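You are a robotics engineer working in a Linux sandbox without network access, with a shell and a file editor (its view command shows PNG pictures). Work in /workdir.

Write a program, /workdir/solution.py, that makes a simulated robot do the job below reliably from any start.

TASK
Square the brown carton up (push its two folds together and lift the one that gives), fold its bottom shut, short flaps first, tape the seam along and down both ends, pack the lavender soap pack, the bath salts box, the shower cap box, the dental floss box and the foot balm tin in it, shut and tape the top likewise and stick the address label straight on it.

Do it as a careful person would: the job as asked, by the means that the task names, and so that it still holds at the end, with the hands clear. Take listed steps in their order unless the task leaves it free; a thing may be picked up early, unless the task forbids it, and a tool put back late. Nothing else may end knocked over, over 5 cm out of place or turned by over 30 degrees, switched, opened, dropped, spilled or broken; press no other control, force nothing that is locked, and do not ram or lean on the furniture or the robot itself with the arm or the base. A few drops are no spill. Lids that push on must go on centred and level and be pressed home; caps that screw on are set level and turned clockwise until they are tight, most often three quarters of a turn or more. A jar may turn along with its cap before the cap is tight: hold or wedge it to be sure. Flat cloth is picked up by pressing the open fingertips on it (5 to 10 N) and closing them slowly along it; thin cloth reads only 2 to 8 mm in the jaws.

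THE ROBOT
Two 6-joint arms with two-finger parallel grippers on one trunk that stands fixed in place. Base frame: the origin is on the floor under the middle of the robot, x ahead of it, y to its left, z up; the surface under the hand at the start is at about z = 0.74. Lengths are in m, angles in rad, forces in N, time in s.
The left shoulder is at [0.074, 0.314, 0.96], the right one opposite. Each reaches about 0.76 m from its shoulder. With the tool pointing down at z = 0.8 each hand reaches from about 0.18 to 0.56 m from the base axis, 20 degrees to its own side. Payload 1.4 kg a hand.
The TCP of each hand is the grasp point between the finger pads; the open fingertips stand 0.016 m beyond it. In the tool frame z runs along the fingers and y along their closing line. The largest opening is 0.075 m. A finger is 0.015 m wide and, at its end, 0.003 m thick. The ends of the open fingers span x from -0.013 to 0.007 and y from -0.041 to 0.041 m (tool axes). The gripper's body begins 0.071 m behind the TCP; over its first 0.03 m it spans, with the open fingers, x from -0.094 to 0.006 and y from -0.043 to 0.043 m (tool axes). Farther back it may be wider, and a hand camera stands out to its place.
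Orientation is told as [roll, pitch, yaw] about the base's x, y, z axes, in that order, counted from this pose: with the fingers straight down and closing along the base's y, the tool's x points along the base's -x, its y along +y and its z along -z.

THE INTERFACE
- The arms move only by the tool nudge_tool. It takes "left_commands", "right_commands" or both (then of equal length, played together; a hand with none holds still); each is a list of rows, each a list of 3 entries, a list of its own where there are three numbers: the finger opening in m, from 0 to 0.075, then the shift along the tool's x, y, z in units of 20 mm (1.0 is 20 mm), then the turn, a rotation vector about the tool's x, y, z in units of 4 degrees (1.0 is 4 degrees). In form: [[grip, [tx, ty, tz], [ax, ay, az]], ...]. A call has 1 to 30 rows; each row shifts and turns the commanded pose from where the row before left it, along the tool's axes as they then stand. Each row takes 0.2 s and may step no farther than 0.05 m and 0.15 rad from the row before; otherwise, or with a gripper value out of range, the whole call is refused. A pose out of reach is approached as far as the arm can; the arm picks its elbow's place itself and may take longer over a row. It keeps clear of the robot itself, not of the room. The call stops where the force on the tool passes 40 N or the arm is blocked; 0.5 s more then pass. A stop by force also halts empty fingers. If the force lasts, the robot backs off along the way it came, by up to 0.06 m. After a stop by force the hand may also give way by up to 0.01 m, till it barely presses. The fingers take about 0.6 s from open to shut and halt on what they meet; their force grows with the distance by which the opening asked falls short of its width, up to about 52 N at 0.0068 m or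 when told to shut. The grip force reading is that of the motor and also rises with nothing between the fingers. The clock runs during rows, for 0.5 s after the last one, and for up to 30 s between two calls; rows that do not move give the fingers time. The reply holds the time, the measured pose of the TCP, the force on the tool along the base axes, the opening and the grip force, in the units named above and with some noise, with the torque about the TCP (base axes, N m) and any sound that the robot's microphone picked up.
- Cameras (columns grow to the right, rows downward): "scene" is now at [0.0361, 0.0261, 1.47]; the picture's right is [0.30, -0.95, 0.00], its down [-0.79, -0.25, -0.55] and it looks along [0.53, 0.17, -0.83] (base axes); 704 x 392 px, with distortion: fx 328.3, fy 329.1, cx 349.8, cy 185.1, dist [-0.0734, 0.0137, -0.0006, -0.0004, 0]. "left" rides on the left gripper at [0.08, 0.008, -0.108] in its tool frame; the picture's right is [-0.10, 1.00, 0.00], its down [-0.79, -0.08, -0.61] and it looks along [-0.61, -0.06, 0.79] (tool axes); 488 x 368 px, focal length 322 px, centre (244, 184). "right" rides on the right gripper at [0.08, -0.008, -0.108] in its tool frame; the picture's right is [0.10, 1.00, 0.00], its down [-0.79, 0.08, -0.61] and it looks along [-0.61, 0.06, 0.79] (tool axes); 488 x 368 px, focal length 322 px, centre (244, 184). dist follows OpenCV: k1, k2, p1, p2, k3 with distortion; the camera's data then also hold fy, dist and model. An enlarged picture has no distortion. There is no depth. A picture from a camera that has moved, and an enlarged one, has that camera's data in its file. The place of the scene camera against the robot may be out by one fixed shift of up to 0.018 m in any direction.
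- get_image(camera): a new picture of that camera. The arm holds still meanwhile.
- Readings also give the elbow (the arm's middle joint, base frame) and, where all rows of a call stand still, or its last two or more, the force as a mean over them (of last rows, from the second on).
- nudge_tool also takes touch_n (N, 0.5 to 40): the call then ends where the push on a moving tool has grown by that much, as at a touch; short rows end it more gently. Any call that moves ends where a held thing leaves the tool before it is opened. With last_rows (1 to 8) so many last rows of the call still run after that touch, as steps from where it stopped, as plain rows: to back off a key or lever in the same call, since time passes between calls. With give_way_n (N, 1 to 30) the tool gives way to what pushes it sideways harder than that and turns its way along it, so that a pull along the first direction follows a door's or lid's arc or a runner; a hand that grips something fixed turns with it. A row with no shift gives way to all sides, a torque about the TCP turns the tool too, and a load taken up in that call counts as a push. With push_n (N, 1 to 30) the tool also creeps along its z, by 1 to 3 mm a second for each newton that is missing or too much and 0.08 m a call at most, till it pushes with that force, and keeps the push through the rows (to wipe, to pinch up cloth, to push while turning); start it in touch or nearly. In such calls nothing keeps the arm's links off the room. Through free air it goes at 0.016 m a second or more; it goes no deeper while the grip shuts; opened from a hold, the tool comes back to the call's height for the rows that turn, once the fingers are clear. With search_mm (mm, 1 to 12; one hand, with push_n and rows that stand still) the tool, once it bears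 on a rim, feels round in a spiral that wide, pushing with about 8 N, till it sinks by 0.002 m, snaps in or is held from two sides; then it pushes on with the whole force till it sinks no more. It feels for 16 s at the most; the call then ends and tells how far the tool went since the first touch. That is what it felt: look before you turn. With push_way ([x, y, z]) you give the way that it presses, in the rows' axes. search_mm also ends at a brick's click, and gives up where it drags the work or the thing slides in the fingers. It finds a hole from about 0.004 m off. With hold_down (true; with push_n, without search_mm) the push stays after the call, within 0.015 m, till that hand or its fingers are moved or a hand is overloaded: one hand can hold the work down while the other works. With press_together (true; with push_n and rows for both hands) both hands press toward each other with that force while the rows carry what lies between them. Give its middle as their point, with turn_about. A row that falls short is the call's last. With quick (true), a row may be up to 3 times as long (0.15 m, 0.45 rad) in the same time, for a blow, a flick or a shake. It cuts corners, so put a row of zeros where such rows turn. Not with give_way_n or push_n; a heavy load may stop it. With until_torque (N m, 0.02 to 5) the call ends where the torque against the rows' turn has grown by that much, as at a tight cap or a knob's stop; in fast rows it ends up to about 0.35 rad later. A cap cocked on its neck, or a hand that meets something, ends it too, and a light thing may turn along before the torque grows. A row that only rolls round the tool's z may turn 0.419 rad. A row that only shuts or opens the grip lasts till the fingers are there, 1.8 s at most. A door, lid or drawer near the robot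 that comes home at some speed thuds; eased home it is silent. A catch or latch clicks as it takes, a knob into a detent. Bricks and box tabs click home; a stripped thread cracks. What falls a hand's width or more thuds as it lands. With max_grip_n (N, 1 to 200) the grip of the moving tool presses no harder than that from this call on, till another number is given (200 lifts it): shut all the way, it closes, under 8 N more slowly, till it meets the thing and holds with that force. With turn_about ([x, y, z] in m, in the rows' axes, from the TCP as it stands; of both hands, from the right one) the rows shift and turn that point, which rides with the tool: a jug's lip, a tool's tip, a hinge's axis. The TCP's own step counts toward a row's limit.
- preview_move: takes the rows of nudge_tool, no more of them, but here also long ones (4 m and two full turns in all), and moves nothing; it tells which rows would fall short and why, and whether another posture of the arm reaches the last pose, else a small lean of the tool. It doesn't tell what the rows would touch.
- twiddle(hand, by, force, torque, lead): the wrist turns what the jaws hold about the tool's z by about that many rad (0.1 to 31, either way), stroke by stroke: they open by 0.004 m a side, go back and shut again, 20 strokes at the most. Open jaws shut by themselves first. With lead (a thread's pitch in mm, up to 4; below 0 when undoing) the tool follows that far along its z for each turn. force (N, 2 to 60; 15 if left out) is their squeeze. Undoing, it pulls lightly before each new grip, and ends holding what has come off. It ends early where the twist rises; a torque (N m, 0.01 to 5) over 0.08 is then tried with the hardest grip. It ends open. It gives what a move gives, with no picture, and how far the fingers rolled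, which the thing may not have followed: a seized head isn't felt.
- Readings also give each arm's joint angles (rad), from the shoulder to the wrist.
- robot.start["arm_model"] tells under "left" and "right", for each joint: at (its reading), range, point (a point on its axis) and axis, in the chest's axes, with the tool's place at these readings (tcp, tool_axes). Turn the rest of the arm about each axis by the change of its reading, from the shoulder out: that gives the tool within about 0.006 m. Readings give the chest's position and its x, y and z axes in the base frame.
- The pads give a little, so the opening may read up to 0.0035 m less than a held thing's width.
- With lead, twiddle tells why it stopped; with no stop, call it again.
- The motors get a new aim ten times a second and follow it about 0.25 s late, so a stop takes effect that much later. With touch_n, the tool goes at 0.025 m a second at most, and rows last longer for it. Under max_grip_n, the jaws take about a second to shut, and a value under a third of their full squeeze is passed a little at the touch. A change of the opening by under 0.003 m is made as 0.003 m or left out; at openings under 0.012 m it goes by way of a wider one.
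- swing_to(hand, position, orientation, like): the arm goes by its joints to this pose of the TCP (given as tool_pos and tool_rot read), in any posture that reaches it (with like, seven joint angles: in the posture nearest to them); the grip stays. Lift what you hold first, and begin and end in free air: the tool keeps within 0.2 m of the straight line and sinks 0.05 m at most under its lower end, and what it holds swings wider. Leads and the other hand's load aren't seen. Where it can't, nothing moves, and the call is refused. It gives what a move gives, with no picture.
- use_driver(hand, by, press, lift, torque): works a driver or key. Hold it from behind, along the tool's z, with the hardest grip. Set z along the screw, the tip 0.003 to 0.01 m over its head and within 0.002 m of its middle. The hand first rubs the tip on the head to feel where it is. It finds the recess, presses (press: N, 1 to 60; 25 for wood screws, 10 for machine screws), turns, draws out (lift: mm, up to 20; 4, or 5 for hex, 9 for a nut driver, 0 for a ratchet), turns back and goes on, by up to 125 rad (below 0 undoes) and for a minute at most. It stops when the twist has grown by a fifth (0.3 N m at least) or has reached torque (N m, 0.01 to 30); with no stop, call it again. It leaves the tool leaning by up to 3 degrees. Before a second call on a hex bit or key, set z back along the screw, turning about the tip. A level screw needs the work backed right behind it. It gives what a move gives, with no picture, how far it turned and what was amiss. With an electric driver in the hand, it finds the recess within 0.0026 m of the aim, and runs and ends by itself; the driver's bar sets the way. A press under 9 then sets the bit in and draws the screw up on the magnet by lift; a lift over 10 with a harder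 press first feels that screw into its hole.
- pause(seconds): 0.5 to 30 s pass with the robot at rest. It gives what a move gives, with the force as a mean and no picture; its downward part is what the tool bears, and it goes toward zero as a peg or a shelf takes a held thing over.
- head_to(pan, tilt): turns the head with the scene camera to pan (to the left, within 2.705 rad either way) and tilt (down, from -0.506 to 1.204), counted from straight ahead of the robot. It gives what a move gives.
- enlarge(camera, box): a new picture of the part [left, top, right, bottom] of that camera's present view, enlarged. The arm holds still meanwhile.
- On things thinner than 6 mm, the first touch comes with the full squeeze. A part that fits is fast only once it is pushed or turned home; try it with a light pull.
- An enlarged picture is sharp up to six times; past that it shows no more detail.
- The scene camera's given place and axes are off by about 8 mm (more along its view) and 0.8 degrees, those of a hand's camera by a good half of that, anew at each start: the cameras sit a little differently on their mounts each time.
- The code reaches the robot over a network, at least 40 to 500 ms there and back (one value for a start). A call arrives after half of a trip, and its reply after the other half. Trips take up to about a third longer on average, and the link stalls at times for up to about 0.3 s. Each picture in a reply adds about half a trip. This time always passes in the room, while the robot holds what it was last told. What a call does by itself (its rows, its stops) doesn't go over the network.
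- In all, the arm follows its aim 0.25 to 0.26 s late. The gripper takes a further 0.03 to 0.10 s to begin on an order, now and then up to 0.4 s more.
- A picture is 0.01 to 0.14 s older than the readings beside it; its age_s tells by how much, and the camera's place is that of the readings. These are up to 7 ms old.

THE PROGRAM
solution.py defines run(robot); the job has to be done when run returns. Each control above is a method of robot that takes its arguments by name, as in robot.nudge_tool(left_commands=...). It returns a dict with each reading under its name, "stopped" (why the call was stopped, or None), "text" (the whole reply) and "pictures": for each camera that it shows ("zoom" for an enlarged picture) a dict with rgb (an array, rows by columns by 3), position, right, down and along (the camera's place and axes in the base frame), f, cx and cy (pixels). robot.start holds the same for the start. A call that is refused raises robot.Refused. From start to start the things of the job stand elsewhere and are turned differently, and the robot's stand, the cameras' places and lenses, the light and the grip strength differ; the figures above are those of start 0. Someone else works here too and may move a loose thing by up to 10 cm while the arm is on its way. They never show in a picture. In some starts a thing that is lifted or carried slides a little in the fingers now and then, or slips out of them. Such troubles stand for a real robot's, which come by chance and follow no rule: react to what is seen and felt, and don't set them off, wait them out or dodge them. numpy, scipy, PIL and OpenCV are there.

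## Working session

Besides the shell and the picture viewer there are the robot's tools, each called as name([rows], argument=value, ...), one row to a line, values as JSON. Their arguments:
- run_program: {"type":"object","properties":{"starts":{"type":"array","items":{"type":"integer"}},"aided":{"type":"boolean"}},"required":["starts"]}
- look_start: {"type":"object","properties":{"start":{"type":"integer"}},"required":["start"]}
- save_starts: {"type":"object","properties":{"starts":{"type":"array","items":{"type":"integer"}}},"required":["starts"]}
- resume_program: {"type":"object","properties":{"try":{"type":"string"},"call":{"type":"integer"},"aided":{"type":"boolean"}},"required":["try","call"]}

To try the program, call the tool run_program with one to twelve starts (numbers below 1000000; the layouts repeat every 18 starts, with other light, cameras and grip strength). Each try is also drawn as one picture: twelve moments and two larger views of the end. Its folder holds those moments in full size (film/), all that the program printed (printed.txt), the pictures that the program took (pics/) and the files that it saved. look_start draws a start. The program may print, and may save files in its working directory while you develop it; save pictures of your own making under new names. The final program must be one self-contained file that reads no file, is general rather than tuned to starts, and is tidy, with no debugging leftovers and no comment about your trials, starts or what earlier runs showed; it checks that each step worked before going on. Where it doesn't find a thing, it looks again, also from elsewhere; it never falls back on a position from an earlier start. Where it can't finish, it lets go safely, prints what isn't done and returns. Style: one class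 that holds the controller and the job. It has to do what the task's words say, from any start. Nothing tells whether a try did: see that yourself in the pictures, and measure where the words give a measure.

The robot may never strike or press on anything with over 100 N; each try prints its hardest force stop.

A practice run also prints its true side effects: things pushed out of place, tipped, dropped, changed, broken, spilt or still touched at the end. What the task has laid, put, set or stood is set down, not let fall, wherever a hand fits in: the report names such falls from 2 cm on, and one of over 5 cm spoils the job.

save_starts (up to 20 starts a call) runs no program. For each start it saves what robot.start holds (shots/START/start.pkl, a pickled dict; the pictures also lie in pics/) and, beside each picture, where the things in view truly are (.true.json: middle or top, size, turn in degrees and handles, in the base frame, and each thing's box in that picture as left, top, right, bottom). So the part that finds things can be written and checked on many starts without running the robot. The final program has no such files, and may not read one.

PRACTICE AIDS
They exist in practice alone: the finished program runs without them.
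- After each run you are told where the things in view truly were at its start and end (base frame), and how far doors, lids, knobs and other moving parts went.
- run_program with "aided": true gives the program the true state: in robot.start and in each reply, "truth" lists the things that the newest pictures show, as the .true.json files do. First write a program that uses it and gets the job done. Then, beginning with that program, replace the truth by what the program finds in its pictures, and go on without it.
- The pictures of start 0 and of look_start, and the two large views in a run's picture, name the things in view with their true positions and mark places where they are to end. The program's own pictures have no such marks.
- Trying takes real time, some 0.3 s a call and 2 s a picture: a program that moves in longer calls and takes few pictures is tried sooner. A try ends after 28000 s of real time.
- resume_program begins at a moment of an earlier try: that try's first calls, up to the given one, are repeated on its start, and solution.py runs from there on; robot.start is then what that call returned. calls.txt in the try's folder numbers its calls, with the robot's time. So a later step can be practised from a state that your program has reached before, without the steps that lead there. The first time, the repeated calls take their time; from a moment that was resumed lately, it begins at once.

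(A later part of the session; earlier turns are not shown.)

```bash
cd /workdir && cat lg.sh; W=200 X='^seen\|^\[ \|^!ripple\|^!survey\|^found' ./lg.sh 117_start53 2 | head -70
```

```text
#!/bin/bash
# lg.sh RUN[_startN] [from-step [to-step]] : log
f=$(ls -d /workdir/runs/$1* | head -1)/log.txt; sed -n "/^# ${2:-1} /,/^# ${3:-99} /p" $f | sed 's/0, 0, 0, 0\]/]/; s/ front \[.*//; s/, /,/g; s/  */ /g' | grep -v '^$' | grep -v "${X:-^flap\|^seen}" | cut -c1-${W:-200}
# 2 squaring the carton up t=99 cpu=6
!slide [ 0.39 -0.14 6.47 -0. -0. -0.15 0.03 58.43 1.98 -67.85 0.14 -0.03 -138.67 5.04 -175.75] [8]
!slide [ 0.39 -0.14 3.05 -0. 0. -0.13 -0.02 79.95 0. 7.05 0.13 0.02 -112.77 0. 132.6 ] [8]
!pinch [-10] [0,0,54,-8]
!glance right [0,0,0] [] [0,89]
?said right hand out of reach,approached as far as the arm can: row 2 (row 2: the arm would meet the robot's body; raise_flap:1489 square_up:1628
pinch l[-558,252,156]F[0,-1,0]w0.0 r[62,-2,98]F[0,24,-3]w65.7 C[377,-69,746]y-93t2 
roll l[-558,252,156]F[0,-1,0]w0.0 r[60,25,79]F[0,18,0]w55.5 C[376,-68,746]y-93t2 
!cmdgap [472,10,132] raise_flap 1503
? step 2 the back flap has not come up square_up:1628 raise_flap:1508
!slide [ 0.39 -0.14 0.97 -0. -0. -0.15 0.02 -153.98 0.69 -175.64 0.16 -0.02 -172.2 0.36 -109.56] [8]
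!slide [ 0.39 -0.14 1.07 0. -0. -0.15 0.04 -61.72 0.1 163.51 0.1 -0.03 1.62 0. 50.21] [8]
!pinch [-10] [0,0,52,18]
!glance right [0,0,0] [] [1,83]
pinch l[-561,256,139]F[0,2,0]w0.0 r[63,-2,97]F[0,23,-3]w66.6 C[379,-67,746]y-91t2 
roll l[-561,256,139]F[0,2,0]w0.0 r[63,32,79]F[0,20,-3]w66.6 BBF=-52.1 C[379,-67,746]y-92t2 
up l[-558,256,155]F[0,2,0]w0.0 r[282,255,117]F[0,0,0]w74.7 BBF=-24.5 C[379,-67,742]y-91t0 
!plan [-23,80,372,-138,328,-93] [1,1] [-30,35,25,-155,48,87,-67,-22,15,4] [-4]
? step 2 there is no room to square the carton up square_up:1630 plan_squaring:1571 demand:884
!slide [ 0.39 -0.14 2.33 -0. -0. -0.14 0.01 35.88 0.35 -13.49 0.14 -0.01 -59.95 0.31 85.84] [8]
!slide [ 0.39 -0.14 0.39 -0. -0. -0.12 -0.03 108.24 0. -174.94 0.12 0.01 -0.51 0.41 143.52] [8]
!pinch [-10] [1,0,52,24]
!glance right [2,2,0] [1,0,1,0] [5,89]
pinch l[-561,253,141]F[0,-1,0]w0.0 r[63,-2,99]F[0,22,-3]w67.2 BBF=-9.4 C[378,-68,747]y-91t2 
roll l[-561,252,141]F[0,-1,0]w0.0 r[61,32,78]F[0,21,-3]w66.9 BBF=-61 C[379,-68,745]y-91t2 
up l[-558,252,156]F[0,-1,0]w0.0 r[281,254,120]F[0,0,0]w75.0 BBF=-30.8 C[379,-68,742]y-91t0 
!plan [-52,64,300,-87,332,-104] [1,1] [-30,28,22,-160,70,90,-46,-36,11,7] [5]
flap l[-558,252,156]F[0,-1,0]w0.0 r[130,52,66]F[0,2,-1]w2.7 BBF=-55.9 C[396,-70,744]y-92t1 
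bent l[-558,252,156]F[0,-2,0]w0.0 r[127,56,43]F[0,8,-2]w2.7 BBF=-85.7 C[397,-68,745]y-93t2 
!cmdgap [398,10,63] square_up 1645
!cmdgap [37,10,63] travel 969
tilt l[25,-13,146]F[0,0,0]w45.6 r[122,47,43]F[-3,8,-1]w2.7 BBF=-66.6 C[405,-70,863]y-156t48 LW=4.4 RW=4.4 
tilt l[29,-13,144]F[0,0,0]w45.6 r[125,48,40]F[-3,8,-1]w2.7 BBF=-66.6 C[405,-70,863]y-156t48 LW=4.4 RW=4.4 
tilt l[30,-13,144]F[0,0,0]w45.6 r[125,48,39]F[-3,8,-1]w2.7 BBF=-66.6 C[405,-70,863]y-156t48 LW=4.4 RW=4.4 
!cmdgap [398,10,63] travel 969
? step 2 the left hand does not get the front flap square_up:1648 join_in:1615
MOVED brown carton [0,-1,-5,1,-3] grip:801 release:2128 let_go:2671
MOVED brown carton [4,4,0,-2,0] let_go:2674
!slide [ 0.39 -0.14 6.85 -0. -0.01 -0.14 -0.03 38.75 6.43 -14.95 0.12 -0.01 -12.5 1.95 78.97] [8]
!slide [ 0.39 -0.14 1.65 -0. -0. -0.14 0.03 50.03 0.17 -28.6 0.13 -0.01 139.36 1.43 -2.21] [8]
!pinch [-10] [1,0,51,47]
!glance right [4,4,1] [] [9,65]
pinch l[-559,253,153]F[0,-1,0]w0.0 r[60,-1,93]F[0,23,-3]w58.8 BBF=-32 C[383,-67,747]y-93t2 
?said right hand out of reach,approached as far as the arm can: row 2 (row 2: the arm would meet the robot's body; raise_flap:1489 square_up:1628
pinch l[-559,253,144]F[0,-1,0]w0.0 r[63,-1,93]F[1,22,-3]w61.5 BBF=-22.6 C[380,-68,747]y-94t2 
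pinch l[-559,253,151]F[0,-1,0]w0.0 r[63,-2,97]F[1,20,-3]w63.3 BBF=-36.8 C[379,-69,746]y-94t2 
pinch l[-559,253,157]F[0,-1,0]w0.0 r[63,-2,97]F[1,21,-3]w57.3 BBF=-40.4 C[377,-69,746]y-95t2 
? step 2 the arm was stopped: stopped in row 3 (right hand): the held thing left the tool; the commanded pose is now the measured one square_up:1628 raise_flap:1490 follow:798 play:788
```

```bash
cd /workdir && wc -l src/*.py && cat src/d_square.py
```

```text
   683 src/a_head.py
   298 src/b_motion.py
   175 src/c_finding.py
   246 src/c_vision.py
   263 src/d_square.py
    99 src/e_fold.py
   334 src/e_move.py
   322 src/f_tape.py
   155 src/g_pack.py
    85 src/h_label.py
    51 src/w_job.py
    95 src/x_dev.py
  2806 total
    # ---------------------------------------------------------------- squaring the carton up

    def panels(self):
        return [] if self.carton is None else placed(self.carton, carton_panels(self.shear, self.flaps))

    def under_hinge(self):
        """The table under the middle of the flat carton's back flap's hinge: y away from its edge, z up."""
        middle = place(self.carton @ flap_frame(FLAT, BACK, 0))
        return flat_pose(*middle[:2], yaw_of(self.carton))

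    def slide(self, goal, period, top, reach):
        """Both hands press on the carton's top, within a reach of its middle, and slide it as near as can be to a goal."""
        start, (middle, half) = (*self.carton[:2, 3], yaw_of(self.carton)), self.hull()
        foot = inv(flat_pose(*start))
        walls = placed(foot, self.panels()[:4])

        def ways(counts, x, y, turn, bow_x, bow_y, *presses):
            keys = [start, start, ((start[0] + x) / 2 + bow_x, (start[1] + y) / 2 + bow_y, start[2] + turn / 2),
                    (x, y, start[2] + turn)]
            feet = flat_pose(*glide(keys, counts))
            return feet, {hand: feet @ moved(along, across, top) @ leaning(*lean)
                          for hand, (along, across, *lean) in zip(HANDS, (presses[:5], presses[5:]))}

        def rating(x, y, turn, *choice):
            feet, poses = ways((2, 2, 2), x, y, turn, *choice)
            feet = joined(feet, feet[:, -1:])
            poses = {hand: raised(joined(way, way[:, -1:]), vec(0.04, 0, 0, 0, 0, 0, 0.04)) for hand, way in poses.items()}
            options = dict(push=-SLIDING * Z, opening=0, more=placed(feet, walls[:4 * (top > 0.05)]))
            room = np.min([self.rate('left', poses['left'], other=inverse('right', poses['right'])[0], **options),
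                           self.rate('right', poses['right'], other=False, **options),
                           self.berth(feet[:, 2:-1] @ foot @ self.carton @ middle, half) + 0.018], 0)
            miss = (np.hypot(x - goal[0], y - goal[1]) + 0.002 * np.abs(wrap(start[2] + turn - goal[2], period))
                    + 0.2 * np.hypot(*choice[:2]))
            narrow = np.maximum(1.4 * reach[0] - np.abs(choice[2] - choice[7]), 0)
            return np.minimum(room, 0.012) - (0.05 * miss + 0.05 * narrow + 2e-5 * (choice[5] + choice[10]))[:, 0]

        press = [(-reach[0], reach[0]), (-reach[1], reach[1]), (-180, 180), (0, 35), (-180, 180)]
        near = vec(*goal[:2], wrap(goal[2] - start[2], period), 0, 0)[:, None] + np.outer((0.08, 0.1, 25, 0.08, 0.08), (-1, 1))
        choice, rate = self.search(rating, list(near) + press * 2, 0.005)
        print('!slide', np.round(choice, 2), r1([rate]))
        self.demand(rate + 0.01, 'slide the carton')
        if np.hypot(*(choice[:2] - start[:2])) + 0.002 * abs(choice[2]) < 0.012:
            return
        feet, poses = ways((1, 9, 9), *choice)
        for hand in HANDS:
            self.travel(hand, raised(poses[hand][0], 0.04), 0)
        self.play({hand: self.steps(hand, raised(poses[hand][0], vec(0.025, 0.012, 0.004, 0))) for hand in HANDS})
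        pushes = {hand: SLIDING * (0.3 * unit(np.diff(place(way), axis=0, prepend=place(way[:1]) + Z)) - Z)
                  for hand, way in poses.items()}
        self.play({hand: self.steps(hand, joined(way, way[-1], way[-1]), push=np.r_[pushes[hand], [-SLIDING * Z] * 2])
                   for hand, way in poses.items()})
        self.play({hand: self.steps(hand, raised(poses[hand][-1], vec(0, 0.015, 0.04))) for hand in HANDS})
        self.carton = feet[-1] @ foot @ self.carton

    def find_flat(self):
        self.park(*HANDS)
        self.things['carton'] = self.carton
        self.find('carton')
        self.survey([self.scene_picture(place(self.carton), 0.24)])

    def pinch(self, along, side, skew, roll, opening=0.071):
        """The tool with one fingertip at the back flap's hinge, rolled about that hinge."""
        rolled = self.under_hinge() @ moved(0, 0, 0.008) @ spun(-X, roll) @ moved(along, -0.0052, 0.0036 - 0.04 * along)
        return rolled @ spun(X, 7) @ leaning(90 + 90 * np.sign(side), skew) @ pose(Z * TIP - contact(side, opening))

    def plan_pinch(self):
        """The numbers of the pinch that rolls the farthest, and whether it has room and rolls far enough."""
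        def rating(along, side, skew, roll):
            room = self.rate('right', self.pinch(along, side, skew, roll * vec(0, 0.5, 1)), push=-PINCH_PRESS * Z, opening=OPEN)
            return np.minimum(room - 0.008, 0) * 1e4 + (roll + 8 * np.sign(side) - 0.3 * np.abs(skew - wish))[:, 0]

        wish = self.random.uniform(10, 30) if self.failures else 25
        choice, rate = self.search(rating, [(-0.01, 0.055), (-1, 1), (0, 30), (25, 60)])
        print('!pinch', r1(choice[0]), r1([*choice[1:], rate], 1))
        return choice, rate > 47

    def raise_flap(self):
        """Pinches the back flap between a fingertip at its hinge and one at its edge, and bends it up."""
        along, side, skew, roll = self.plan_pinch()[0]
        pinch = partial(self.pinch, along, side, skew)
        press = np.r_[-PINCH_PRESS * Z, contact(side, 0.071)]
        self.travel('right', raised(pinch(0, OPEN), 0.025), OPEN)
        self.glance('right')
        for _ in range(5):
            start = pinch(0, OPEN)
            self.follow('right', raised(start, vec(0.018, 0.011, 0.006, 0.003, 0.001, 0)), OPEN)
            self.move('right', start, push=np.r_[-PINCH_PRESS * Z, contact(side, OPEN)])
            self.follow('right', [pinch(0)] * 3, 0.056, press, max_grip_n=PINCH_GRIP)
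            width = self.state['right_grip_width']
            self.rep('pinch',0)
            if 0.0645 < width < 0.0735:
                break
            self.follow('right', raised(start, vec(0, 0, 0.01, 0.02)), OPEN)
            self.carton = pose((0.069 - width if width > 0.059 else -0.009) * self.under_hinge()[:3, 1]) @ self.carton
        else:
            raise Trouble('the fingers do not find the edge of the flap')
        self.play({'right': [step for angle in np.r_[np.linspace(3, roll, int(roll / 3)), [roll] * 10] for step in
                             self.steps('right', [pinch(angle)],
                                        push=np.r_[press, -self.under_hinge()[:3, 0] * angle / 150])]})
        self.rep('roll',0)
        self.move('right', self.aimed('right'), opening=OPEN, max_grip_n=200)
        self.move('right', raised(pinch(0.6 * roll, OPEN), 0.035))
        self.park('right')
        self.flaps = np.array([[0, 0, -rest_after(roll - 3), 0], [0] * 4])
        if not self.read_flaps(self.confirm(), 13)[BACK]:
            raise Trouble('the back flap has not come up')
        self.flaps *= np.arange(4) == BACK

    def scoop(self, along, side, skew, lean):
        """The tool at the raised back flap for a given opening, and the depth to which it takes the flap."""
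        rest = -self.flaps[UPPER, BACK] * DEG
        edge = vec(-FLAP * np.cos(rest) - 0.002, 0.0087 + FLAP * np.sin(rest))
        lowest = 0.0105 + 0.008 * np.abs(np.sin(skew * DEG))
        depth = np.minimum((edge[1] - lowest) / np.cos(lean * DEG), 0.03)
        frame = self.under_hinge() @ moved(-along, *edge) @ spun(X, lean)

        def tool(opening, short=0.0, above=0.0):
            return frame @ moved(0, opening / 2 - short, above - depth) @ leaning(90 + 90 * np.sign(side), skew)

        return tool, depth

    def holds(self, values, grips):
        """The carton's frame and the hands' poses for values of (x, y, yaw, tilt, lift, shear, front, back flap)."""
        carton, shear = standing(*values[:5]), values[5]
        return carton, {hand: carton @ flap_frame(shear, wall, values[6 + wall // 2]) @ grips[hand]
                        for hand, wall in (('left', FRONT), ('right', BACK))}

    def plan_squaring(self):
        """Chooses the two grips and the way of the carton from lying flat to standing, bent well past square."""
        lying_at = [*place(self.carton)[:2], yaw_of(self.carton), 0, 0, FLAT, 0]

        def layout(along, side, skew, lean, left_along, left_side, left_skew, x, y, yaw, tilt, peak, turn, more, splay,
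                   end_x, end_y, back):
            tool, depth = self.scoop(along, side, skew, lean)
            grips = {'right': flap_grip(along, depth, -side, skew),
                     'left': flap_grip(left_along, 0.026, left_side, left_skew)}
            keys = [lying_at + [lean - 90], lying_at + [-peak], lying_at + [-rest_after(peak)],
                    [x, y, yaw, tilt, 0, FLAT, 0, -rest_after(peak)],
                    [(2 * x + end_x) / 3, (2 * y + end_y) / 3, yaw + turn, 90, 0.015, 50, -splay, -splay],
                    [end_x, end_y, yaw + turn + more, 90, 0.015, OVERBEND, -splay, -splay],
                    [end_x, end_y, yaw + turn + more + back, 90, 0.01, 90, -splay, -splay]]
            return tool, grips, keys

        def rating(*choice):
            tool, grips, keys = layout(*choice)
            values = glide(keys, (1, 1, 3, 2, 2, 1))
            carton, poses = self.holds(values, grips)
            flaps = placed(carton, carton_panels(values[5], [[values[6], 0, values[7], 0], [0] * 4])[4:8])
            left, right, away = poses['left'][:, 4:], inverse('right', poses['right'][:, 4:])[0], moved(0, 0, -0.05)
            rooms = np.minimum(0.014, [
                self.rate('right', tool(0.05, 0.009, vec(0, 0.045)), opening=0.05, other=False) + 0.004,
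                self.rate('right', poses['right'], (), opening=0, other=False, more=flaps[:2] + flaps[3:]) + 0.004,
                self.rate('left', left, (), opening=0, other=right, more=[(T[:, 4:], half) for T, half in flaps[1:]]),
                self.rate('left', left[:, :1] @ away, (), opening=0.045, other=right[:, :1],
                          more=[(T[:, 4:5], half) for T, half in flaps[1:]]),
                *(inverse(hand, poses[hand][:, -1] @ away)[1] / 10 for hand in HANDS),
                self.free_space(carton_points(carton[:, 2:], values[5][:, 2:])) - 0.01,
                self.on_table(carton_points(carton[:, -1:], 90.0)).min((-1, -2)) - 0.005])
            return 0.7 * rooms.min(0) + 0.3 * rooms.mean(0)

        self.opening['right'] = 0
        y, least_lean = self.carton[1, 3], max(20, 57 + self.flaps[UPPER, BACK])
        choice, rate = self.search(rating, [(-0.085, -0.02), (-1, 1), (-30, 30), (least_lean, 60),
                                            (0.045, 0.09), (-1, 1), (-25, 25), (0.3, 0.5), (y - 0.12, y + 0.12),
                                            (-160, -40), (40, 70), (70, 90), (-70, 20), (-110, 0), (0, 20),
                                            (0.32, 0.52), (-0.2, 0.1), (-30, 60)], 0.0139)
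        self.opening['right'] = OPEN
        print('!plan', r1(choice[[0, 4, 7, 8, 15, 16]]), r1(choice[[1, 5]] > 0, 1), r1(choice[[2, 3, 6, 9, 10, 11, 12, 13, 14, 17]], 1), r1([rate]))
        self.demand(rate - 0.003, 'square the carton up')
        return layout(*choice)

    def shear_now(self, grips):
        """The shear that follows from where the two hands hold the front and the back flap."""
        front, back = (self.tool(hand) @ inv(grips[hand]) for hand in HANDS)
        across, along = place(back) - place(front), unit(front[:3, 0] - back[:3, 0])
        return np.arctan2(np.linalg.norm(np.cross(across, along)), across @ along) / DEG

    def carry(self, values, grips, effort=0.0):
        """Both hands carry the carton through values (see holds) and shear it with an effort in N."""
        carton, poses = self.holds(values, grips)
        way = (carton @ spun(Z, values[5]))[:, :3, 1] * np.reshape(effort, (-1, 1))
        steps = {hand: [self.steps(hand, [T], push=np.r_[-SIDE[hand] * force + 0.5 * Z, 0, 0, FLAP - 0.01])[0]
                        for T, force in zip(poses[hand], way)] for hand in HANDS}
        self.carton = carton[-1]
        self.play(steps)

    def grip_seen(self, hand, wall):
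        """How a hand holds an upper flap, by the carton's surveyed pose."""
        T = inv(self.carton @ flap_frame(self.shear, wall, self.flaps[UPPER, wall])) @ self.tool(hand)
        side, (along, _, height) = np.sign(T[0, 0]), apply(T, Z * TIP)
        skew = np.arctan2(-side * T[0, 2], -T[2, 2]) / DEG
        print('!grip', hand, r1([along, _, FLAP - height]), r1([side, skew], 1))
        return flap_grip(along, FLAP - height, side, skew)

    def join_in(self, grips):
        """The left hand takes the front flap of the carton that the right one holds up."""
        def goal():
            return self.carton @ flap_frame(FLAT, FRONT, 0) @ grips['left']

        self.travel('left', goal() @ moved(0, 0, -0.065), 0.045)
        for _ in range(3):
            pictures = [self.scene_picture(place(self.carton), 0.24), self.hand_picture('left')]
            shares = self.survey(pictures, (0.01,) * 3, (4, 4, 3), 0, [[0, 0, 5, 0], [0] * 4], (30, 20, 12, 6, 3, 3))
            self.rep('tilt',0)
            if min(shares) > 0.4:
                grips['right'] = self.grip_seen('right', BACK)
                self.follow('left', goal() @ moved(0, 0, np.linspace(-0.045, 0, 7)))
                self.grip('left', 0)
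                if self.has_flap('left'):
                    return
                self.grip('left', 0.045)
                self.move('left', goal() @ moved(0, 0, -0.065), 0.012)
        raise Trouble('the left hand does not get the front flap')

    def square_up(self):
        """Raises the back flap, lifts the carton by it, and opens it with both hands till it stays square."""
        self.shear, self.flaps = FLAT, np.zeros((2, 4))
        self.find_flat()
        for attempt in range(2):
            x, y, _ = place(self.under_hinge())
            handy = 0.35 < x < 0.49 and -0.3 < y < -0.05 and -118 < yaw_of(self.carton) < -68
            if handy and self.plan_pinch()[1] and (attempt or self.failures % 3 < 2):
                break
            self.slide((0.45, -0.1, -90), 360, 0.007, (0.16, 0.04))
            self.find_flat()
        self.raise_flap()
        self.rep('up',0)
        tool, grips, keys = self.plan_squaring()
        self.travel('right', tool(0.05, 0.009, 0.045), 0.05)
        self.follow('right', tool(0.05, *glide([(0.009, 0.045), (0.009, 0), (0, 0)], (6, 3))))
        self.play({'right': [self.steps('right', [tool(opening)], opening)[0] for opening in (0.042, 0.034, 0.026)]})
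        self.move('right', tool(0.018), opening=0)
        self.move('right', self.holds(glide([keys[0]] * 2, [1]), grips)[1]['right'][0], 0.008)
        self.check_flap('right')
        _, poses = self.holds(glide(keys[:3], (6, 6)), grips)
        hinge, shares = place(inv(grips['right']) @ moved(grips['right'][0, 3], 0, 0)), vec(5, 7, 9, 10, 10, 10, 8, 6, 4, 2, 1, 0)
        pushes = np.array([np.r_[-0.8 * share * Z, hinge, -0.04 * share * self.carton[:3, 0]] for share in shares])
        self.follow('right', poses['right'][:6], push=pushes[:6])
        self.robot.pause(seconds=4)
        self.rep('bent',0.24)
        self.follow('right', poses['right'][6:], push=pushes[6:])
        carton, poses = self.holds(glide(keys[2:4], [16]), grips)
        self.follow('right', poses['right'], push=np.r_[0.5 * Z, 0, 0, 0.06])
        self.carton, self.flaps[UPPER, BACK] = carton[-1], keys[3][7]
        try:
            self.join_in(grips)
        except Trouble:
            self.park('left')
            self.follow('right', poses['right'][::-1], push=np.r_[0.5 * Z, 0, 0, 0.06])
            self.carton = lying(*keys[0][:3])
            raise
        self.carry(glide(keys[3:5], [12]), grips, np.linspace(1, 2.5, 12))
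        self.carry(glide(keys[4:6], [16]), grips, np.linspace(2.5, 4.5, 16))
        self.robot.pause(seconds=10)
        self.rep(round(self.shear_now(grips)))
        down = keys[6][:4] + [-0.004] + keys[6][5:]
        self.carry(glide(keys[5:] + [down], (14, 3)), grips, np.r_[np.linspace(4, 0, 8), [0] * 9])
        self.rep(round(self.shear_now(grips)),0)
        self.play({hand: self.steps(hand, joined(*[self.aimed(hand)] * 3), 0.04) for hand in HANDS})
        self.play({hand: self.steps(hand, self.aimed(hand) @ moved(0, 0, np.linspace(-0.01, -0.05, 5))) for hand in HANDS})
        self.carton, self.shear = standing(*down[:3]), 90.0
        self.flaps[UPPER] = (-5, 0, -28, 0)
        self.look_over((3, 2, 8, 2), 8)
```

```bash
cd /workdir && cat src/w_job.py && cat src/x_dev.py && cat e.py mk.sh
```

```text
    # ---------------------------------------------------------------- the job

    def let_go(self):
        """Sets down what the hands carry, opens them and takes them clear."""
        taken = [carried[0] for carried in self.carried.values() if carried]
        for hand in HANDS:
            with suppress(Trouble, self.robot.Refused):
                if self.carried[hand] and self.holding(hand):
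                    self.lay(hand, self.things[self.carried[hand][0]])
                self.release(hand, min(self.state[hand + '_grip_width'] + 0.022, OPEN))
                if self.clearance(hand, self.aim[hand], more=self.panels()) < 0.02:
                    ways = [self.aimed(hand) @ moved(0, 0, -0.05), raised(self.aimed(hand), 0.05)]
                    self.move(hand, max(ways, key=lambda T: min(inverse(hand, T)[1], 0)), 0.012)
                self.park(hand)
        if self.shear != FLAT:
            with suppress(Trouble):
                self.look_over(10, 4)
        for name in taken:
            with suppress(Trouble):
                if name not in GOODS or not self.lies_in_carton(name):
                    self.find(name)

    def shutting(self, end, peak):
        return [(f'folding the short flaps of the {end}', self.fold_short_flaps, peak),
                (f'folding the front flap of the {end}', self.crease, FRONT),
                (f'folding the back flap of the {end}', self.crease, BACK), (f'taping the {end}', self.tape)]

    def work(self):
        """Does the steps in their order. A step that goes wrong is tried again."""
        steps = [('finding the things', self.look_round),
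                 ('laying the tape gun ready', lambda: self.move_gun(self.turning_place())),
                 ('squaring the carton up', self.square_up), *self.shutting('bottom', 150),
                 ('turning the carton over', self.turn_over),
                 *((f'packing the {name}', self.pack, name) for row in ROWS for name in row), *self.shutting('top', 138),
                 ('laying the label on', self.stick_label), ('pressing the label', self.press_label),
                 ('putting the tape gun back', lambda: self.move_gun(self.homes['gun']))]
        for number, (name, step, *arguments) in enumerate(steps):
            if self.dstep(number, name): continue
            for self.failures in range(7):
                try:
                    step(*arguments)
                    break
                except (Trouble, self.robot.Refused) as trouble:
                    reason = trouble
                    self.dtrouble(trouble)
                    self.let_go()
            else:
                print(f'Not done, because {reason}:', ', '.join(name for name, *_ in steps[number:]))
                return
        print('The carton is packed, taped and labelled.')
    # dev helpers
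    def truth(s,name):
        for t in s.state.get('truth',[]):
            if t['name']==name: return t
    def dfound(s,name,p):
        t=s.truth({'carton':'brown carton','gun':'blue tape gun','label':'address label'}.get(name,name));F=s.things[name];e=''
        if t:
            G=flat_pose(*t['centre'][:2],t['yaw']);G=G@moved(.075,0,0) if name=='carton' else G@spun(Z,90) if name=='label' else G
            e=r1(place(F)[:2]-place(G)[:2])+[round(wrap(yaw_of(F)-yaw_of(G),180 if name in GOODS else 360))]
        print('found',name.split()[0],(p['hand'] or 's')[0],r1(F[:2,3])+[round(yaw_of(F))],e,round(s.misfit*1e3))
    def dstep(s,n,name):
        if n<getattr(s,'dfirst',0): return True
        if n>LAST: raise Stop()
        s.dfirst=n;s.dn=0
        if n: s.dsave('s%d'%n)
        print('\n#',n,name,'t=%d'%s.state['clock'],'cpu=%d'%time.process_time())
    def dtrouble(s,t):
        import traceback
        print('? step',s.dfirst,str(t)[:150],*[f'{f.name}:{f.lineno}' for f in traceback.extract_tb(t.__traceback__)[1:]][:4]);s.dn+=1
        if s.overview is not None: s.scene_picture()
        if s.dn>=TRIES: raise Stop()
    def angles(s):
        out=[]
        for t in s.state.get('truth',[]):
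            if 'now' in t and abs(t['now'])>=3 and abs(t['now']-90)>=3 and 'back wall' not in t['name']: out.append(''.join(w[0] for w in t['name'].split()[2:]).upper()+'=%g'%t['now'])
            if t['name']=='brown carton': out.append(f"C{r1(t['centre'])}y{t['yaw']:g}t{t['tilt']}".replace(' ',''))
        return ' '.join(sorted(out))
    def dsave(s,tag):
        d={k:v for k,v in s.__dict__.items() if k not in('robot','state')}
        d['overview']={k:(v if k in('f','cx','cy','pose','given','hand') else np.zeros((392,704,0))) for k,v in d['overview'].items()}
        s.state.update(s.robot.pause(seconds=.5));d['_clock']=s.state['clock']
        pickle.dump(d,open(tag+'.pkl','wb'))
    def dcheck(s):
        (c,r),(d,t)=[arm_balls(h,inverse(h,s.command[h])[0],s.opening[h]) for h in HANDS]
        g=ball_gap(c,r,d,t)
        m=min(inverse(h,s.command[h])[1] for h in HANDS)
        p=min((block_distance(o,a[4:])-b[4:]).min() for o in s.room['robot'] for a,b in((c,r),(d,t)))
        f=sys._getframe()
        while f.f_back and f.f_code.co_name in('dcheck','play','move','follow'):f=f.f_back
        if g<.012 or m<.012 or p<.008: print('!cmdgap',r1([g,m,p]),f.f_code.co_name,f.f_lineno)
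    def dwatch(s):
        W=s.__dict__.setdefault('dw',{});f=sys._getframe(2);names=[]
        while f and f.f_code.co_name not in('work','go','run'):
            if f.f_code.co_name not in('play','move','follow','<lambda>'): names.append(f'{f.f_code.co_name}:{f.f_lineno}')
            f=f.f_back
        who=' '.join(names[:3]);[print('?said',l[:110],who) for l in s.state['text'].split('\n') if l and not l.startswith(('clock','left_','right_','left joints','right joints','chest','head pan','heard','truth','(')) and not s.state['stopped']];mine=[c[0] for c in s.carried.values() if c]
        for t in s.state.get('truth',[]):
            n=t['name']
            if 'centre' not in t or 'now' in t or 'inside' in n or 'plug' in n: continue
            v=np.r_[np.array(t['centre'])*1e3,t.get('yaw',0),t.get('tilt',0)];d=v-W.setdefault(n,v);d[3]=wrap(d[3])
            if np.abs(d).max()>3:
                W[n]=v
                busy=any(w.split(':')[0] in('tip_over','carry','drag','slide_flat','square_up') for w in names[:2]) and not who.startswith('travel')
                if any(m in n for m in mine) or busy and ('carton' in n or n in s.packed): continue
                print('MOVED',n,r1(d,1),who)
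    def dheld(s,name):
        t,c=s.truth(name),s.truth('brown carton')
        if t and c:
            mine=s.tool('left')@inv(s.carried['left'][1])@moved(0,0,s.sizes[name][2]/2);front=s.carton@wall_frame(90.,0)@moved(0,-CARD/2,0)
            print('!held err',r1((np.array(t['centre'])-c['centre']-place(mine)+place(front))@floor_of(s.carton)[:3,:3]))
    def dload(s):
        import base64
        s.load=dict.fromkeys(HANDS);s.stands=[];s.bearing=0;s.sizes=dict(GOODS);s.trims={h:np.zeros(6) for h in HANDS};s.__dict__.update(pickle.loads(base64.b64decode(STATE)))
        if 'gun_home' in s.__dict__: s.homes={'gun':s.gun_home}
    def rollrep(s,S):
        L=s.tool('right')@inv(TAPING);g,c=s.truth('blue tape gun'),s.truth('brown carton');e=[]
        if g and c and g.get('handles'):
            a,b=unit(L[:3,:3]@vec(-.093,-.0174,0)),unit(np.array(g['handles'][0])-g['centre']);R=from_rotvec(np.cross(a,b))@L[:3,:3]
            P=np.array(g['centre'])+R@(ROLLER-vec(0,0,.029));C=s.carton.copy();C=pose(R=spun(Z,wrap(c['yaw']-yaw_of(C),180))[:3,:3]@C[:3,:3])
            C[:3,3]=np.array(c['centre'])-place(C@wall_frame(90.,0)@moved(0,-CARD/2,0));St=C@inv(s.carton)@S
            e=['T',*r1(apply(inv(St),P)),'a',*r1((St[:3,:3].T@R[:,2])[[0,2]]/DEG,1),'g',*r1(np.cross(a,b)@L[:3,:3]/DEG,1)[1:]]
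        print('[',*r1(s.roller(S)),'t',*r1(s.rolling[7:]),*e,s.state.get('text','').partition('heard:')[2].split('\n')[0],end=']')
    def rep(s,t,w=.22,P=None,C=None):
        C=s.carton if C is None else C
        if w: s.scene_picture(place(C) if P is None else P,w)
        print(t,*[f"{h[0]}{r1(apply(inv(C),s.tip(h)))}F{r1(s.force(h)@C[:3,:3],1)}w{s.state[h+'_grip_width']*1e3:.1f}".replace(' ','') for h in HANDS],s.angles(),s.state['stopped'][:60] if s.state.get('stopped') else '')

import pickle,json,time,sys,builtins
LOG=[]
def print(*a,end='\n',**k):
    t=' '.join(map(str,a))+end;LOG.append(t)
    if QUIET<2 or t.lstrip()[:1] in '?NT': builtins.print(t,end='')
QUIET=0
LAST,TRIES=99,4
class Stop(Exception): pass
def go(robot):
    s=resume(robot) if 'STATE' in globals() else Packer(robot)
    try: s.work()
    except Stop: pass
    finally: open('log.txt','w').write(''.join(LOG))
    return s
np.set_printoptions(precision=4,suppress=True,linewidth=170)
def r1(a,k=1e3): return [int(round(float(x)*k)) for x in np.ravel(a)]
def resume(robot):
    s=Packer.__new__(Packer);s.robot=robot;s.state=dict(robot.start);s.random=np.random.default_rng(0);s.dload();return s
TRIES=4;QUIET=2
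def run(robot): s=go(robot)
#!/bin/bash
# mk.sh e.py [run tag]  : with run+tag embeds that saved state and prints the call to resume from
cd /workdir; cat src/[a-w]_*.py src/x_dev.py "$1" > solution.py
if [ -n "$2" ]; then python3 - "$2" "$3" <<'PY'
import sys,glob,base64,pickle,re
d=glob.glob('/workdir/runs/'+sys.argv[1]+'*')[0];f=glob.glob(d+'/**/'+sys.argv[2]+'.pkl',recursive=True)[0];b=open(f,'rb').read()
open('/workdir/solution.py','a').write('\nSTATE=%r\n'%base64.b64encode(b))
c=pickle.loads(b)['_clock'];print(d,c,[l.strip()[:70] for l in open(d+'/calls.txt') if 'pause' in l and any(abs(float(x)-c)<.8 for x in re.findall(r'\d+\.\d+',l))])
PY
fi
python3 -m py_compile solution.py
```

```bash
cd /workdir && cp solution.py /tmp/solution_117.py && printf 'def run(robot):\n    pass\n' > solution.py && ls runs | tail -15 && W=190 X='^seen\|^\[ \|^!ripple' ./lg.sh 117_start53 2>/dev/null | head -80
```

```text
114_start2
115_start2
116_start2
117_start13
117_start14
117_start37
117_start41
117_start46
117_start53
117_start57
117_start58
117_start6
117_start62
117_start65
117_start66
# 1 laying the tape gun ready t=67 cpu=4
!park [ 0.424 -0.59 -130. -0.061 19.017] [59]
!carry [-0.062 19.98 ] [18]
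found gun r [417,-471,5] [1,-2,-1] 39
found gun r [417,-594,-132] [-2,-7,-2] 24
# 2 squaring the carton up t=99 cpu=6
found carton s [321,-180,-96] [6,-2,1] 11
!survey [319,-180,746] [-98,2] [0,0,0,0,] [98]
!slide [ 0.39 -0.14 6.47 -0. -0. -0.15 0.03 58.43 1.98 -67.85 0.14 -0.03 -138.67 5.04 -175.75] [8]
found carton s [376,-148,-93] [2,-4,-1] 7
!survey [377,-146,746] [-93,2] [0,0,0,0,] [100]
!slide [ 0.39 -0.14 3.05 -0. 0. -0.13 -0.02 79.95 0. 7.05 0.13 0.02 -112.77 0. 132.6 ] [8]
found carton s [378,-147,-92] [3,-4,0] 7
!survey [377,-145,746] [-93,2] [0,0,0,0,] [100]
!pinch [-10] [0,0,54,-8]
!glance right [0,0,0] [] [0,89]
?said right hand out of reach,approached as far as the arm can: row 2 (row 2: the arm would meet the robot's body; raise_flap:1489 square_up:1628
pinch l[-558,252,156]F[0,-1,0]w0.0 r[62,-2,98]F[0,24,-3]w65.7 C[377,-69,746]y-93t2 
roll l[-558,252,156]F[0,-1,0]w0.0 r[60,25,79]F[0,18,0]w55.5 C[376,-68,746]y-93t2 
!cmdgap [472,10,132] raise_flap 1503
!survey [379,-143,746] [-91,2] [0,0,-26,0,] [93]
? step 2 the back flap has not come up square_up:1628 raise_flap:1508
found carton s [379,-145,-91] [3,-4,-1] 7
!survey [380,-143,746] [-91,2] [0,0,0,0,] [100]
!slide [ 0.39 -0.14 0.97 -0. -0. -0.15 0.02 -153.98 0.69 -175.64 0.16 -0.02 -172.2 0.36 -109.56] [8]
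found carton s [380,-145,-91] [3,-4,-1] 8
!survey [380,-143,746] [-91,2] [0,0,0,0,] [99]
!slide [ 0.39 -0.14 1.07 0. -0. -0.15 0.04 -61.72 0.1 163.51 0.1 -0.03 1.62 0. 50.21] [8]
found carton s [381,-145,-91] [4,-4,-1] 8
!survey [381,-143,746] [-91,2] [0,0,0,0,] [99]
!pinch [-10] [0,0,52,18]
!glance right [0,0,0] [] [1,83]
pinch l[-561,256,139]F[0,2,0]w0.0 r[63,-2,97]F[0,23,-3]w66.6 C[379,-67,746]y-91t2 
roll l[-561,256,139]F[0,2,0]w0.0 r[63,32,79]F[0,20,-3]w66.6 BBF=-52.1 C[379,-67,746]y-92t2 
!survey [380,-144,746] [-93,2] [0,0,-24,0,] [100]
up l[-558,256,155]F[0,2,0]w0.0 r[282,255,117]F[0,0,0]w74.7 BBF=-24.5 C[379,-67,742]y-91t0 
!plan [-23,80,372,-138,328,-93] [1,1] [-30,35,25,-155,48,87,-67,-22,15,4] [-4]
? step 2 there is no room to square the carton up square_up:1630 plan_squaring:1571 demand:884
found carton s [380,-147,-92] [2,-5,-1] 8
!survey [381,-144,746] [-92,2] [0,0,0,0,] [96]
!slide [ 0.39 -0.14 2.33 -0. -0. -0.14 0.01 35.88 0.35 -13.49 0.14 -0.01 -59.95 0.31 85.84] [8]
found carton s [381,-147,-90] [4,-5,0] 10
!survey [381,-144,746] [-91,2] [0,0,0,0,] [96]
!slide [ 0.39 -0.14 0.39 -0. -0. -0.12 -0.03 108.24 0. -174.94 0.12 0.01 -0.51 0.41 143.52] [8]
found carton s [380,-147,-91] [3,-5,-1] 10
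!survey [381,-144,746] [-91,2] [0,0,0,0,] [96]
!pinch [-10] [1,0,52,24]
!glance right [2,2,0] [1,0,1,0] [5,89]
pinch l[-561,253,141]F[0,-1,0]w0.0 r[63,-2,99]F[0,22,-3]w67.2 BBF=-9.4 C[378,-68,747]y-91t2 
roll l[-561,252,141]F[0,-1,0]w0.0 r[61,32,78]F[0,21,-3]w66.9 BBF=-61 C[379,-68,745]y-91t2 
!survey [381,-145,746] [-92,2] [0,0,-24,0,] [96]
up l[-558,252,156]F[0,-1,0]w0.0 r[281,254,120]F[0,0,0]w75.0 BBF=-30.8 C[379,-68,742]y-91t0 
!plan [-52,64,300,-87,332,-104] [1,1] [-30,28,22,-160,70,90,-46,-36,11,7] [5]
flap l[-558,252,156]F[0,-1,0]w0.0 r[130,52,66]F[0,2,-1]w2.7 BBF=-55.9 C[396,-70,744]y-92t1 
bent l[-558,252,156]F[0,-2,0]w0.0 r[127,56,43]F[0,8,-2]w2.7 BBF=-85.7 C[397,-68,745]y-93t2 
!cmdgap [398,10,63] square_up 1645
!cmdgap [37,10,63] travel 969
!survey [300,-75,869] [-155,2] [0,0,-50,0,] [18,77]
tilt l[25,-13,146]F[0,0,0]w45.6 r[122,47,43]F[-3,8,-1]w2.7 BBF=-66.6 C[405,-70,863]y-156t48 LW=4.4 RW=4.4 
!survey [302,-74,870] [-155,2] [0,0,-50,0,] [16,75]
tilt l[29,-13,144]F[0,0,0]w45.6 r[125,48,40]F[-3,8,-1]w2.7 BBF=-66.6 C[405,-70,863]y-156t48 LW=4.4 RW=4.4 
!survey [303,-73,870] [-155,2] [0,0,-50,0,] [13,74]
tilt l[30,-13,144]F[0,0,0]w45.6 r[125,48,39]F[-3,8,-1]w2.7 BBF=-66.6 C[405,-70,863]y-156t48 LW=4.4 RW=4.4 
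!cmdgap [398,10,63] travel 969
? step 2 the left hand does not get the front flap square_up:1648 join_in:1615
MOVED brown carton [0,-1,-5,1,-3] grip:801 release:2128 let_go:2671
MOVED brown carton [4,4,0,-2,0] let_go:2674
found carton s [383,-140,-96] [4,-5,0] 9
!survey [383,-138,746] [-97,2] [0,0,0,0,] [96]
!slide [ 0.39 -0.14 6.85 -0. -0.01 -0.14 -0.03 38.75 6.43 -14.95 0.12 -0.01 -12.5 1.95 78.97] [8]
found carton s [383,-146,-91] [5,-5,0] 10
!survey [383,-144,746] [-92,2] [0,0,0,0,] [96]
!slide [ 0.39 -0.14 1.65 -0. -0. -0.14 0.03 50.03 0.17 -28.6 0.13 -0.01 139.36 1.43 -2.21] [8]
found carton s [384,-146,-91] [4,-5,0] 10
!survey [384,-143,746] [-92,2] [0,0,0,0,] [96]
!pinch [-10] [1,0,51,47]
!glance right [4,4,1] [] [9,65]
pinch l[-559,253,153]F[0,-1,0]w0.0 r[60,-1,93]F[0,23,-3]w58.8 BBF=-32 C[383,-67,747]y-93t2 
?said right hand out of reach,approached as far as the arm can: row 2 (row 2: the arm would meet the robot's body; raise_flap:1489 square_up:1628
pinch l[-559,253,144]F[0,-1,0]w0.0 r[63,-1,93]F[1,22,-3]w61.5 BBF=-22.6 C[380,-68,747]y-94t2 
```

resume_program(try="117_start53", call=1, aided=true)

```text
start 53: the program ran to its end; ended at 3 s after 0 calls; force stops 0; side effects: none; picture: runs/118_start53/film.png
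truly, at the start (base frame, m): brown carton middle [0.325, -0.104, 0.742], turned -97.0 degrees; lavender soap pack middle [0.288, 0.191, 0.754], turned -162.0 degrees; brown carton inside top [0.281, -0.099, 0.818], turned -97.0 degrees; bath salts box middle [0.364, 0.092, 0.759], turned -103.0 degrees; shower cap box middle [0.446, 0.114, 0.751], turned -127.0 degrees; dental floss box middle [0.268, 0.339, 0.75], turned 151.0 degrees; foot balm tin middle [0.399, 0.204, 0.752], turned -50.0 degrees; address label middle [0.574, -0.249, 0.815], turned -71.0 degrees; brown carton left wall middle [0.329, -0.07, 0.748], turned to 2.0 degrees (shut 90.0, open 0.0); brown carton left bottom flap middle [0.245, -0.06, 0.748], turned to 0.0 degrees (shut 90.0, open 0.0); brown carton front bottom flap middle [0.237, -0.094, 0.742], turned to 0.0 degrees (shut 90.0, open 0.0); brown carton back wall middle [0.308, -0.253, 0.751], turned to 178.0 degrees (shut 90.0, open 0.0); brown carton back bottom flap middle [0.22, -0.243, 0.751], turned to 0.0 degrees (shut 90.0, open 0.0); brown carton left top flap middle [0.414, -0.079, 0.748], turned to 0.0 degrees (shut 90.0, open 0.0); brown carton front top flap middle [0.414, -0.115, 0.742], turned to 0.0 degrees (shut 90.0, open 0.0); brown carton back top flap middle [0.396, -0.264, 0.751], turned to 0.0 degrees (shut 90.0, open 0.0)
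truly, at the end (base frame, m): brown carton middle [0.325, -0.104, 0.742], turned -97.0 degrees; lavender soap pack middle [0.288, 0.191, 0.754], turned -162.0 degrees; brown carton inside top [0.281, -0.099, 0.818], turned -97.0 degrees; bath salts box middle [0.364, 0.092, 0.759], turned -103.0 degrees; shower cap box middle [0.446, 0.114, 0.751], turned -127.0 degrees; dental floss box middle [0.268, 0.339, 0.75], turned 151.0 degrees; foot balm tin middle [0.399, 0.204, 0.752], turned -50.0 degrees; address label middle [0.574, -0.249, 0.815], turned -71.0 degrees; brown carton left wall middle [0.329, -0.07, 0.748], turned to 2.0 degrees (shut 90.0, open 0.0); brown carton left bottom flap middle [0.245, -0.06, 0.748], turned to 0.0 degrees (shut 90.0, open 0.0); brown carton front bottom flap middle [0.237, -0.094, 0.742], turned to 0.0 degrees (shut 90.0, open 0.0); wall lamp plug middle [0.498, 0.512, 1.122], turned -90.0 degrees; brown carton back wall middle [0.308, -0.253, 0.751], turned to 178.0 degrees (shut 90.0, open 0.0); brown carton back bottom flap middle [0.22, -0.243, 0.751], turned to 0.0 degrees (shut 90.0, open 0.0); brown carton left top flap middle [0.414, -0.079, 0.748], turned to 0.0 degrees (shut 90.0, open 0.0); brown carton front top flap middle [0.414, -0.115, 0.742], turned to 0.0 degrees (shut 90.0, open 0.0)
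truly, parts that move: brown carton left wall turns from 90 (shut) to 0 (open) degrees: 2 at the start, 2 to 2 on the way, 2 at the end; brown carton left bottom flap turns from 90 (shut) to 0 (open) degrees: 0 at the start, 0 to 0 on the way, 0 at the end; brown carton front bottom flap turns from 90 (shut) to 0 (open) degrees: 0 at the start, 0 to 0 on the way, 0 at the end; brown carton back wall turns from 90 (shut) to 0 (open) degrees: 178 at the start, 178 to 178 on the way, 178 at the end; brown carton back bottom flap turns from 90 (shut) to 0 (open) degrees: 0 at the start, 0 to 0 on the way, 0 at the end; brown carton left top flap turns from 90 (shut) to 0 (open) degrees: 0 at the start, 0 to 0 on the way, 0 at the end; brown carton front top flap turns from 90 (shut) to 0 (open) degrees: 0 at the start, 0 to 0 on the way, 0 at the end; brown carton back top flap turns from 90 (shut) to 0 (open) degrees: 0 at the start, 0 to 0 on the way, 0 at the end
```

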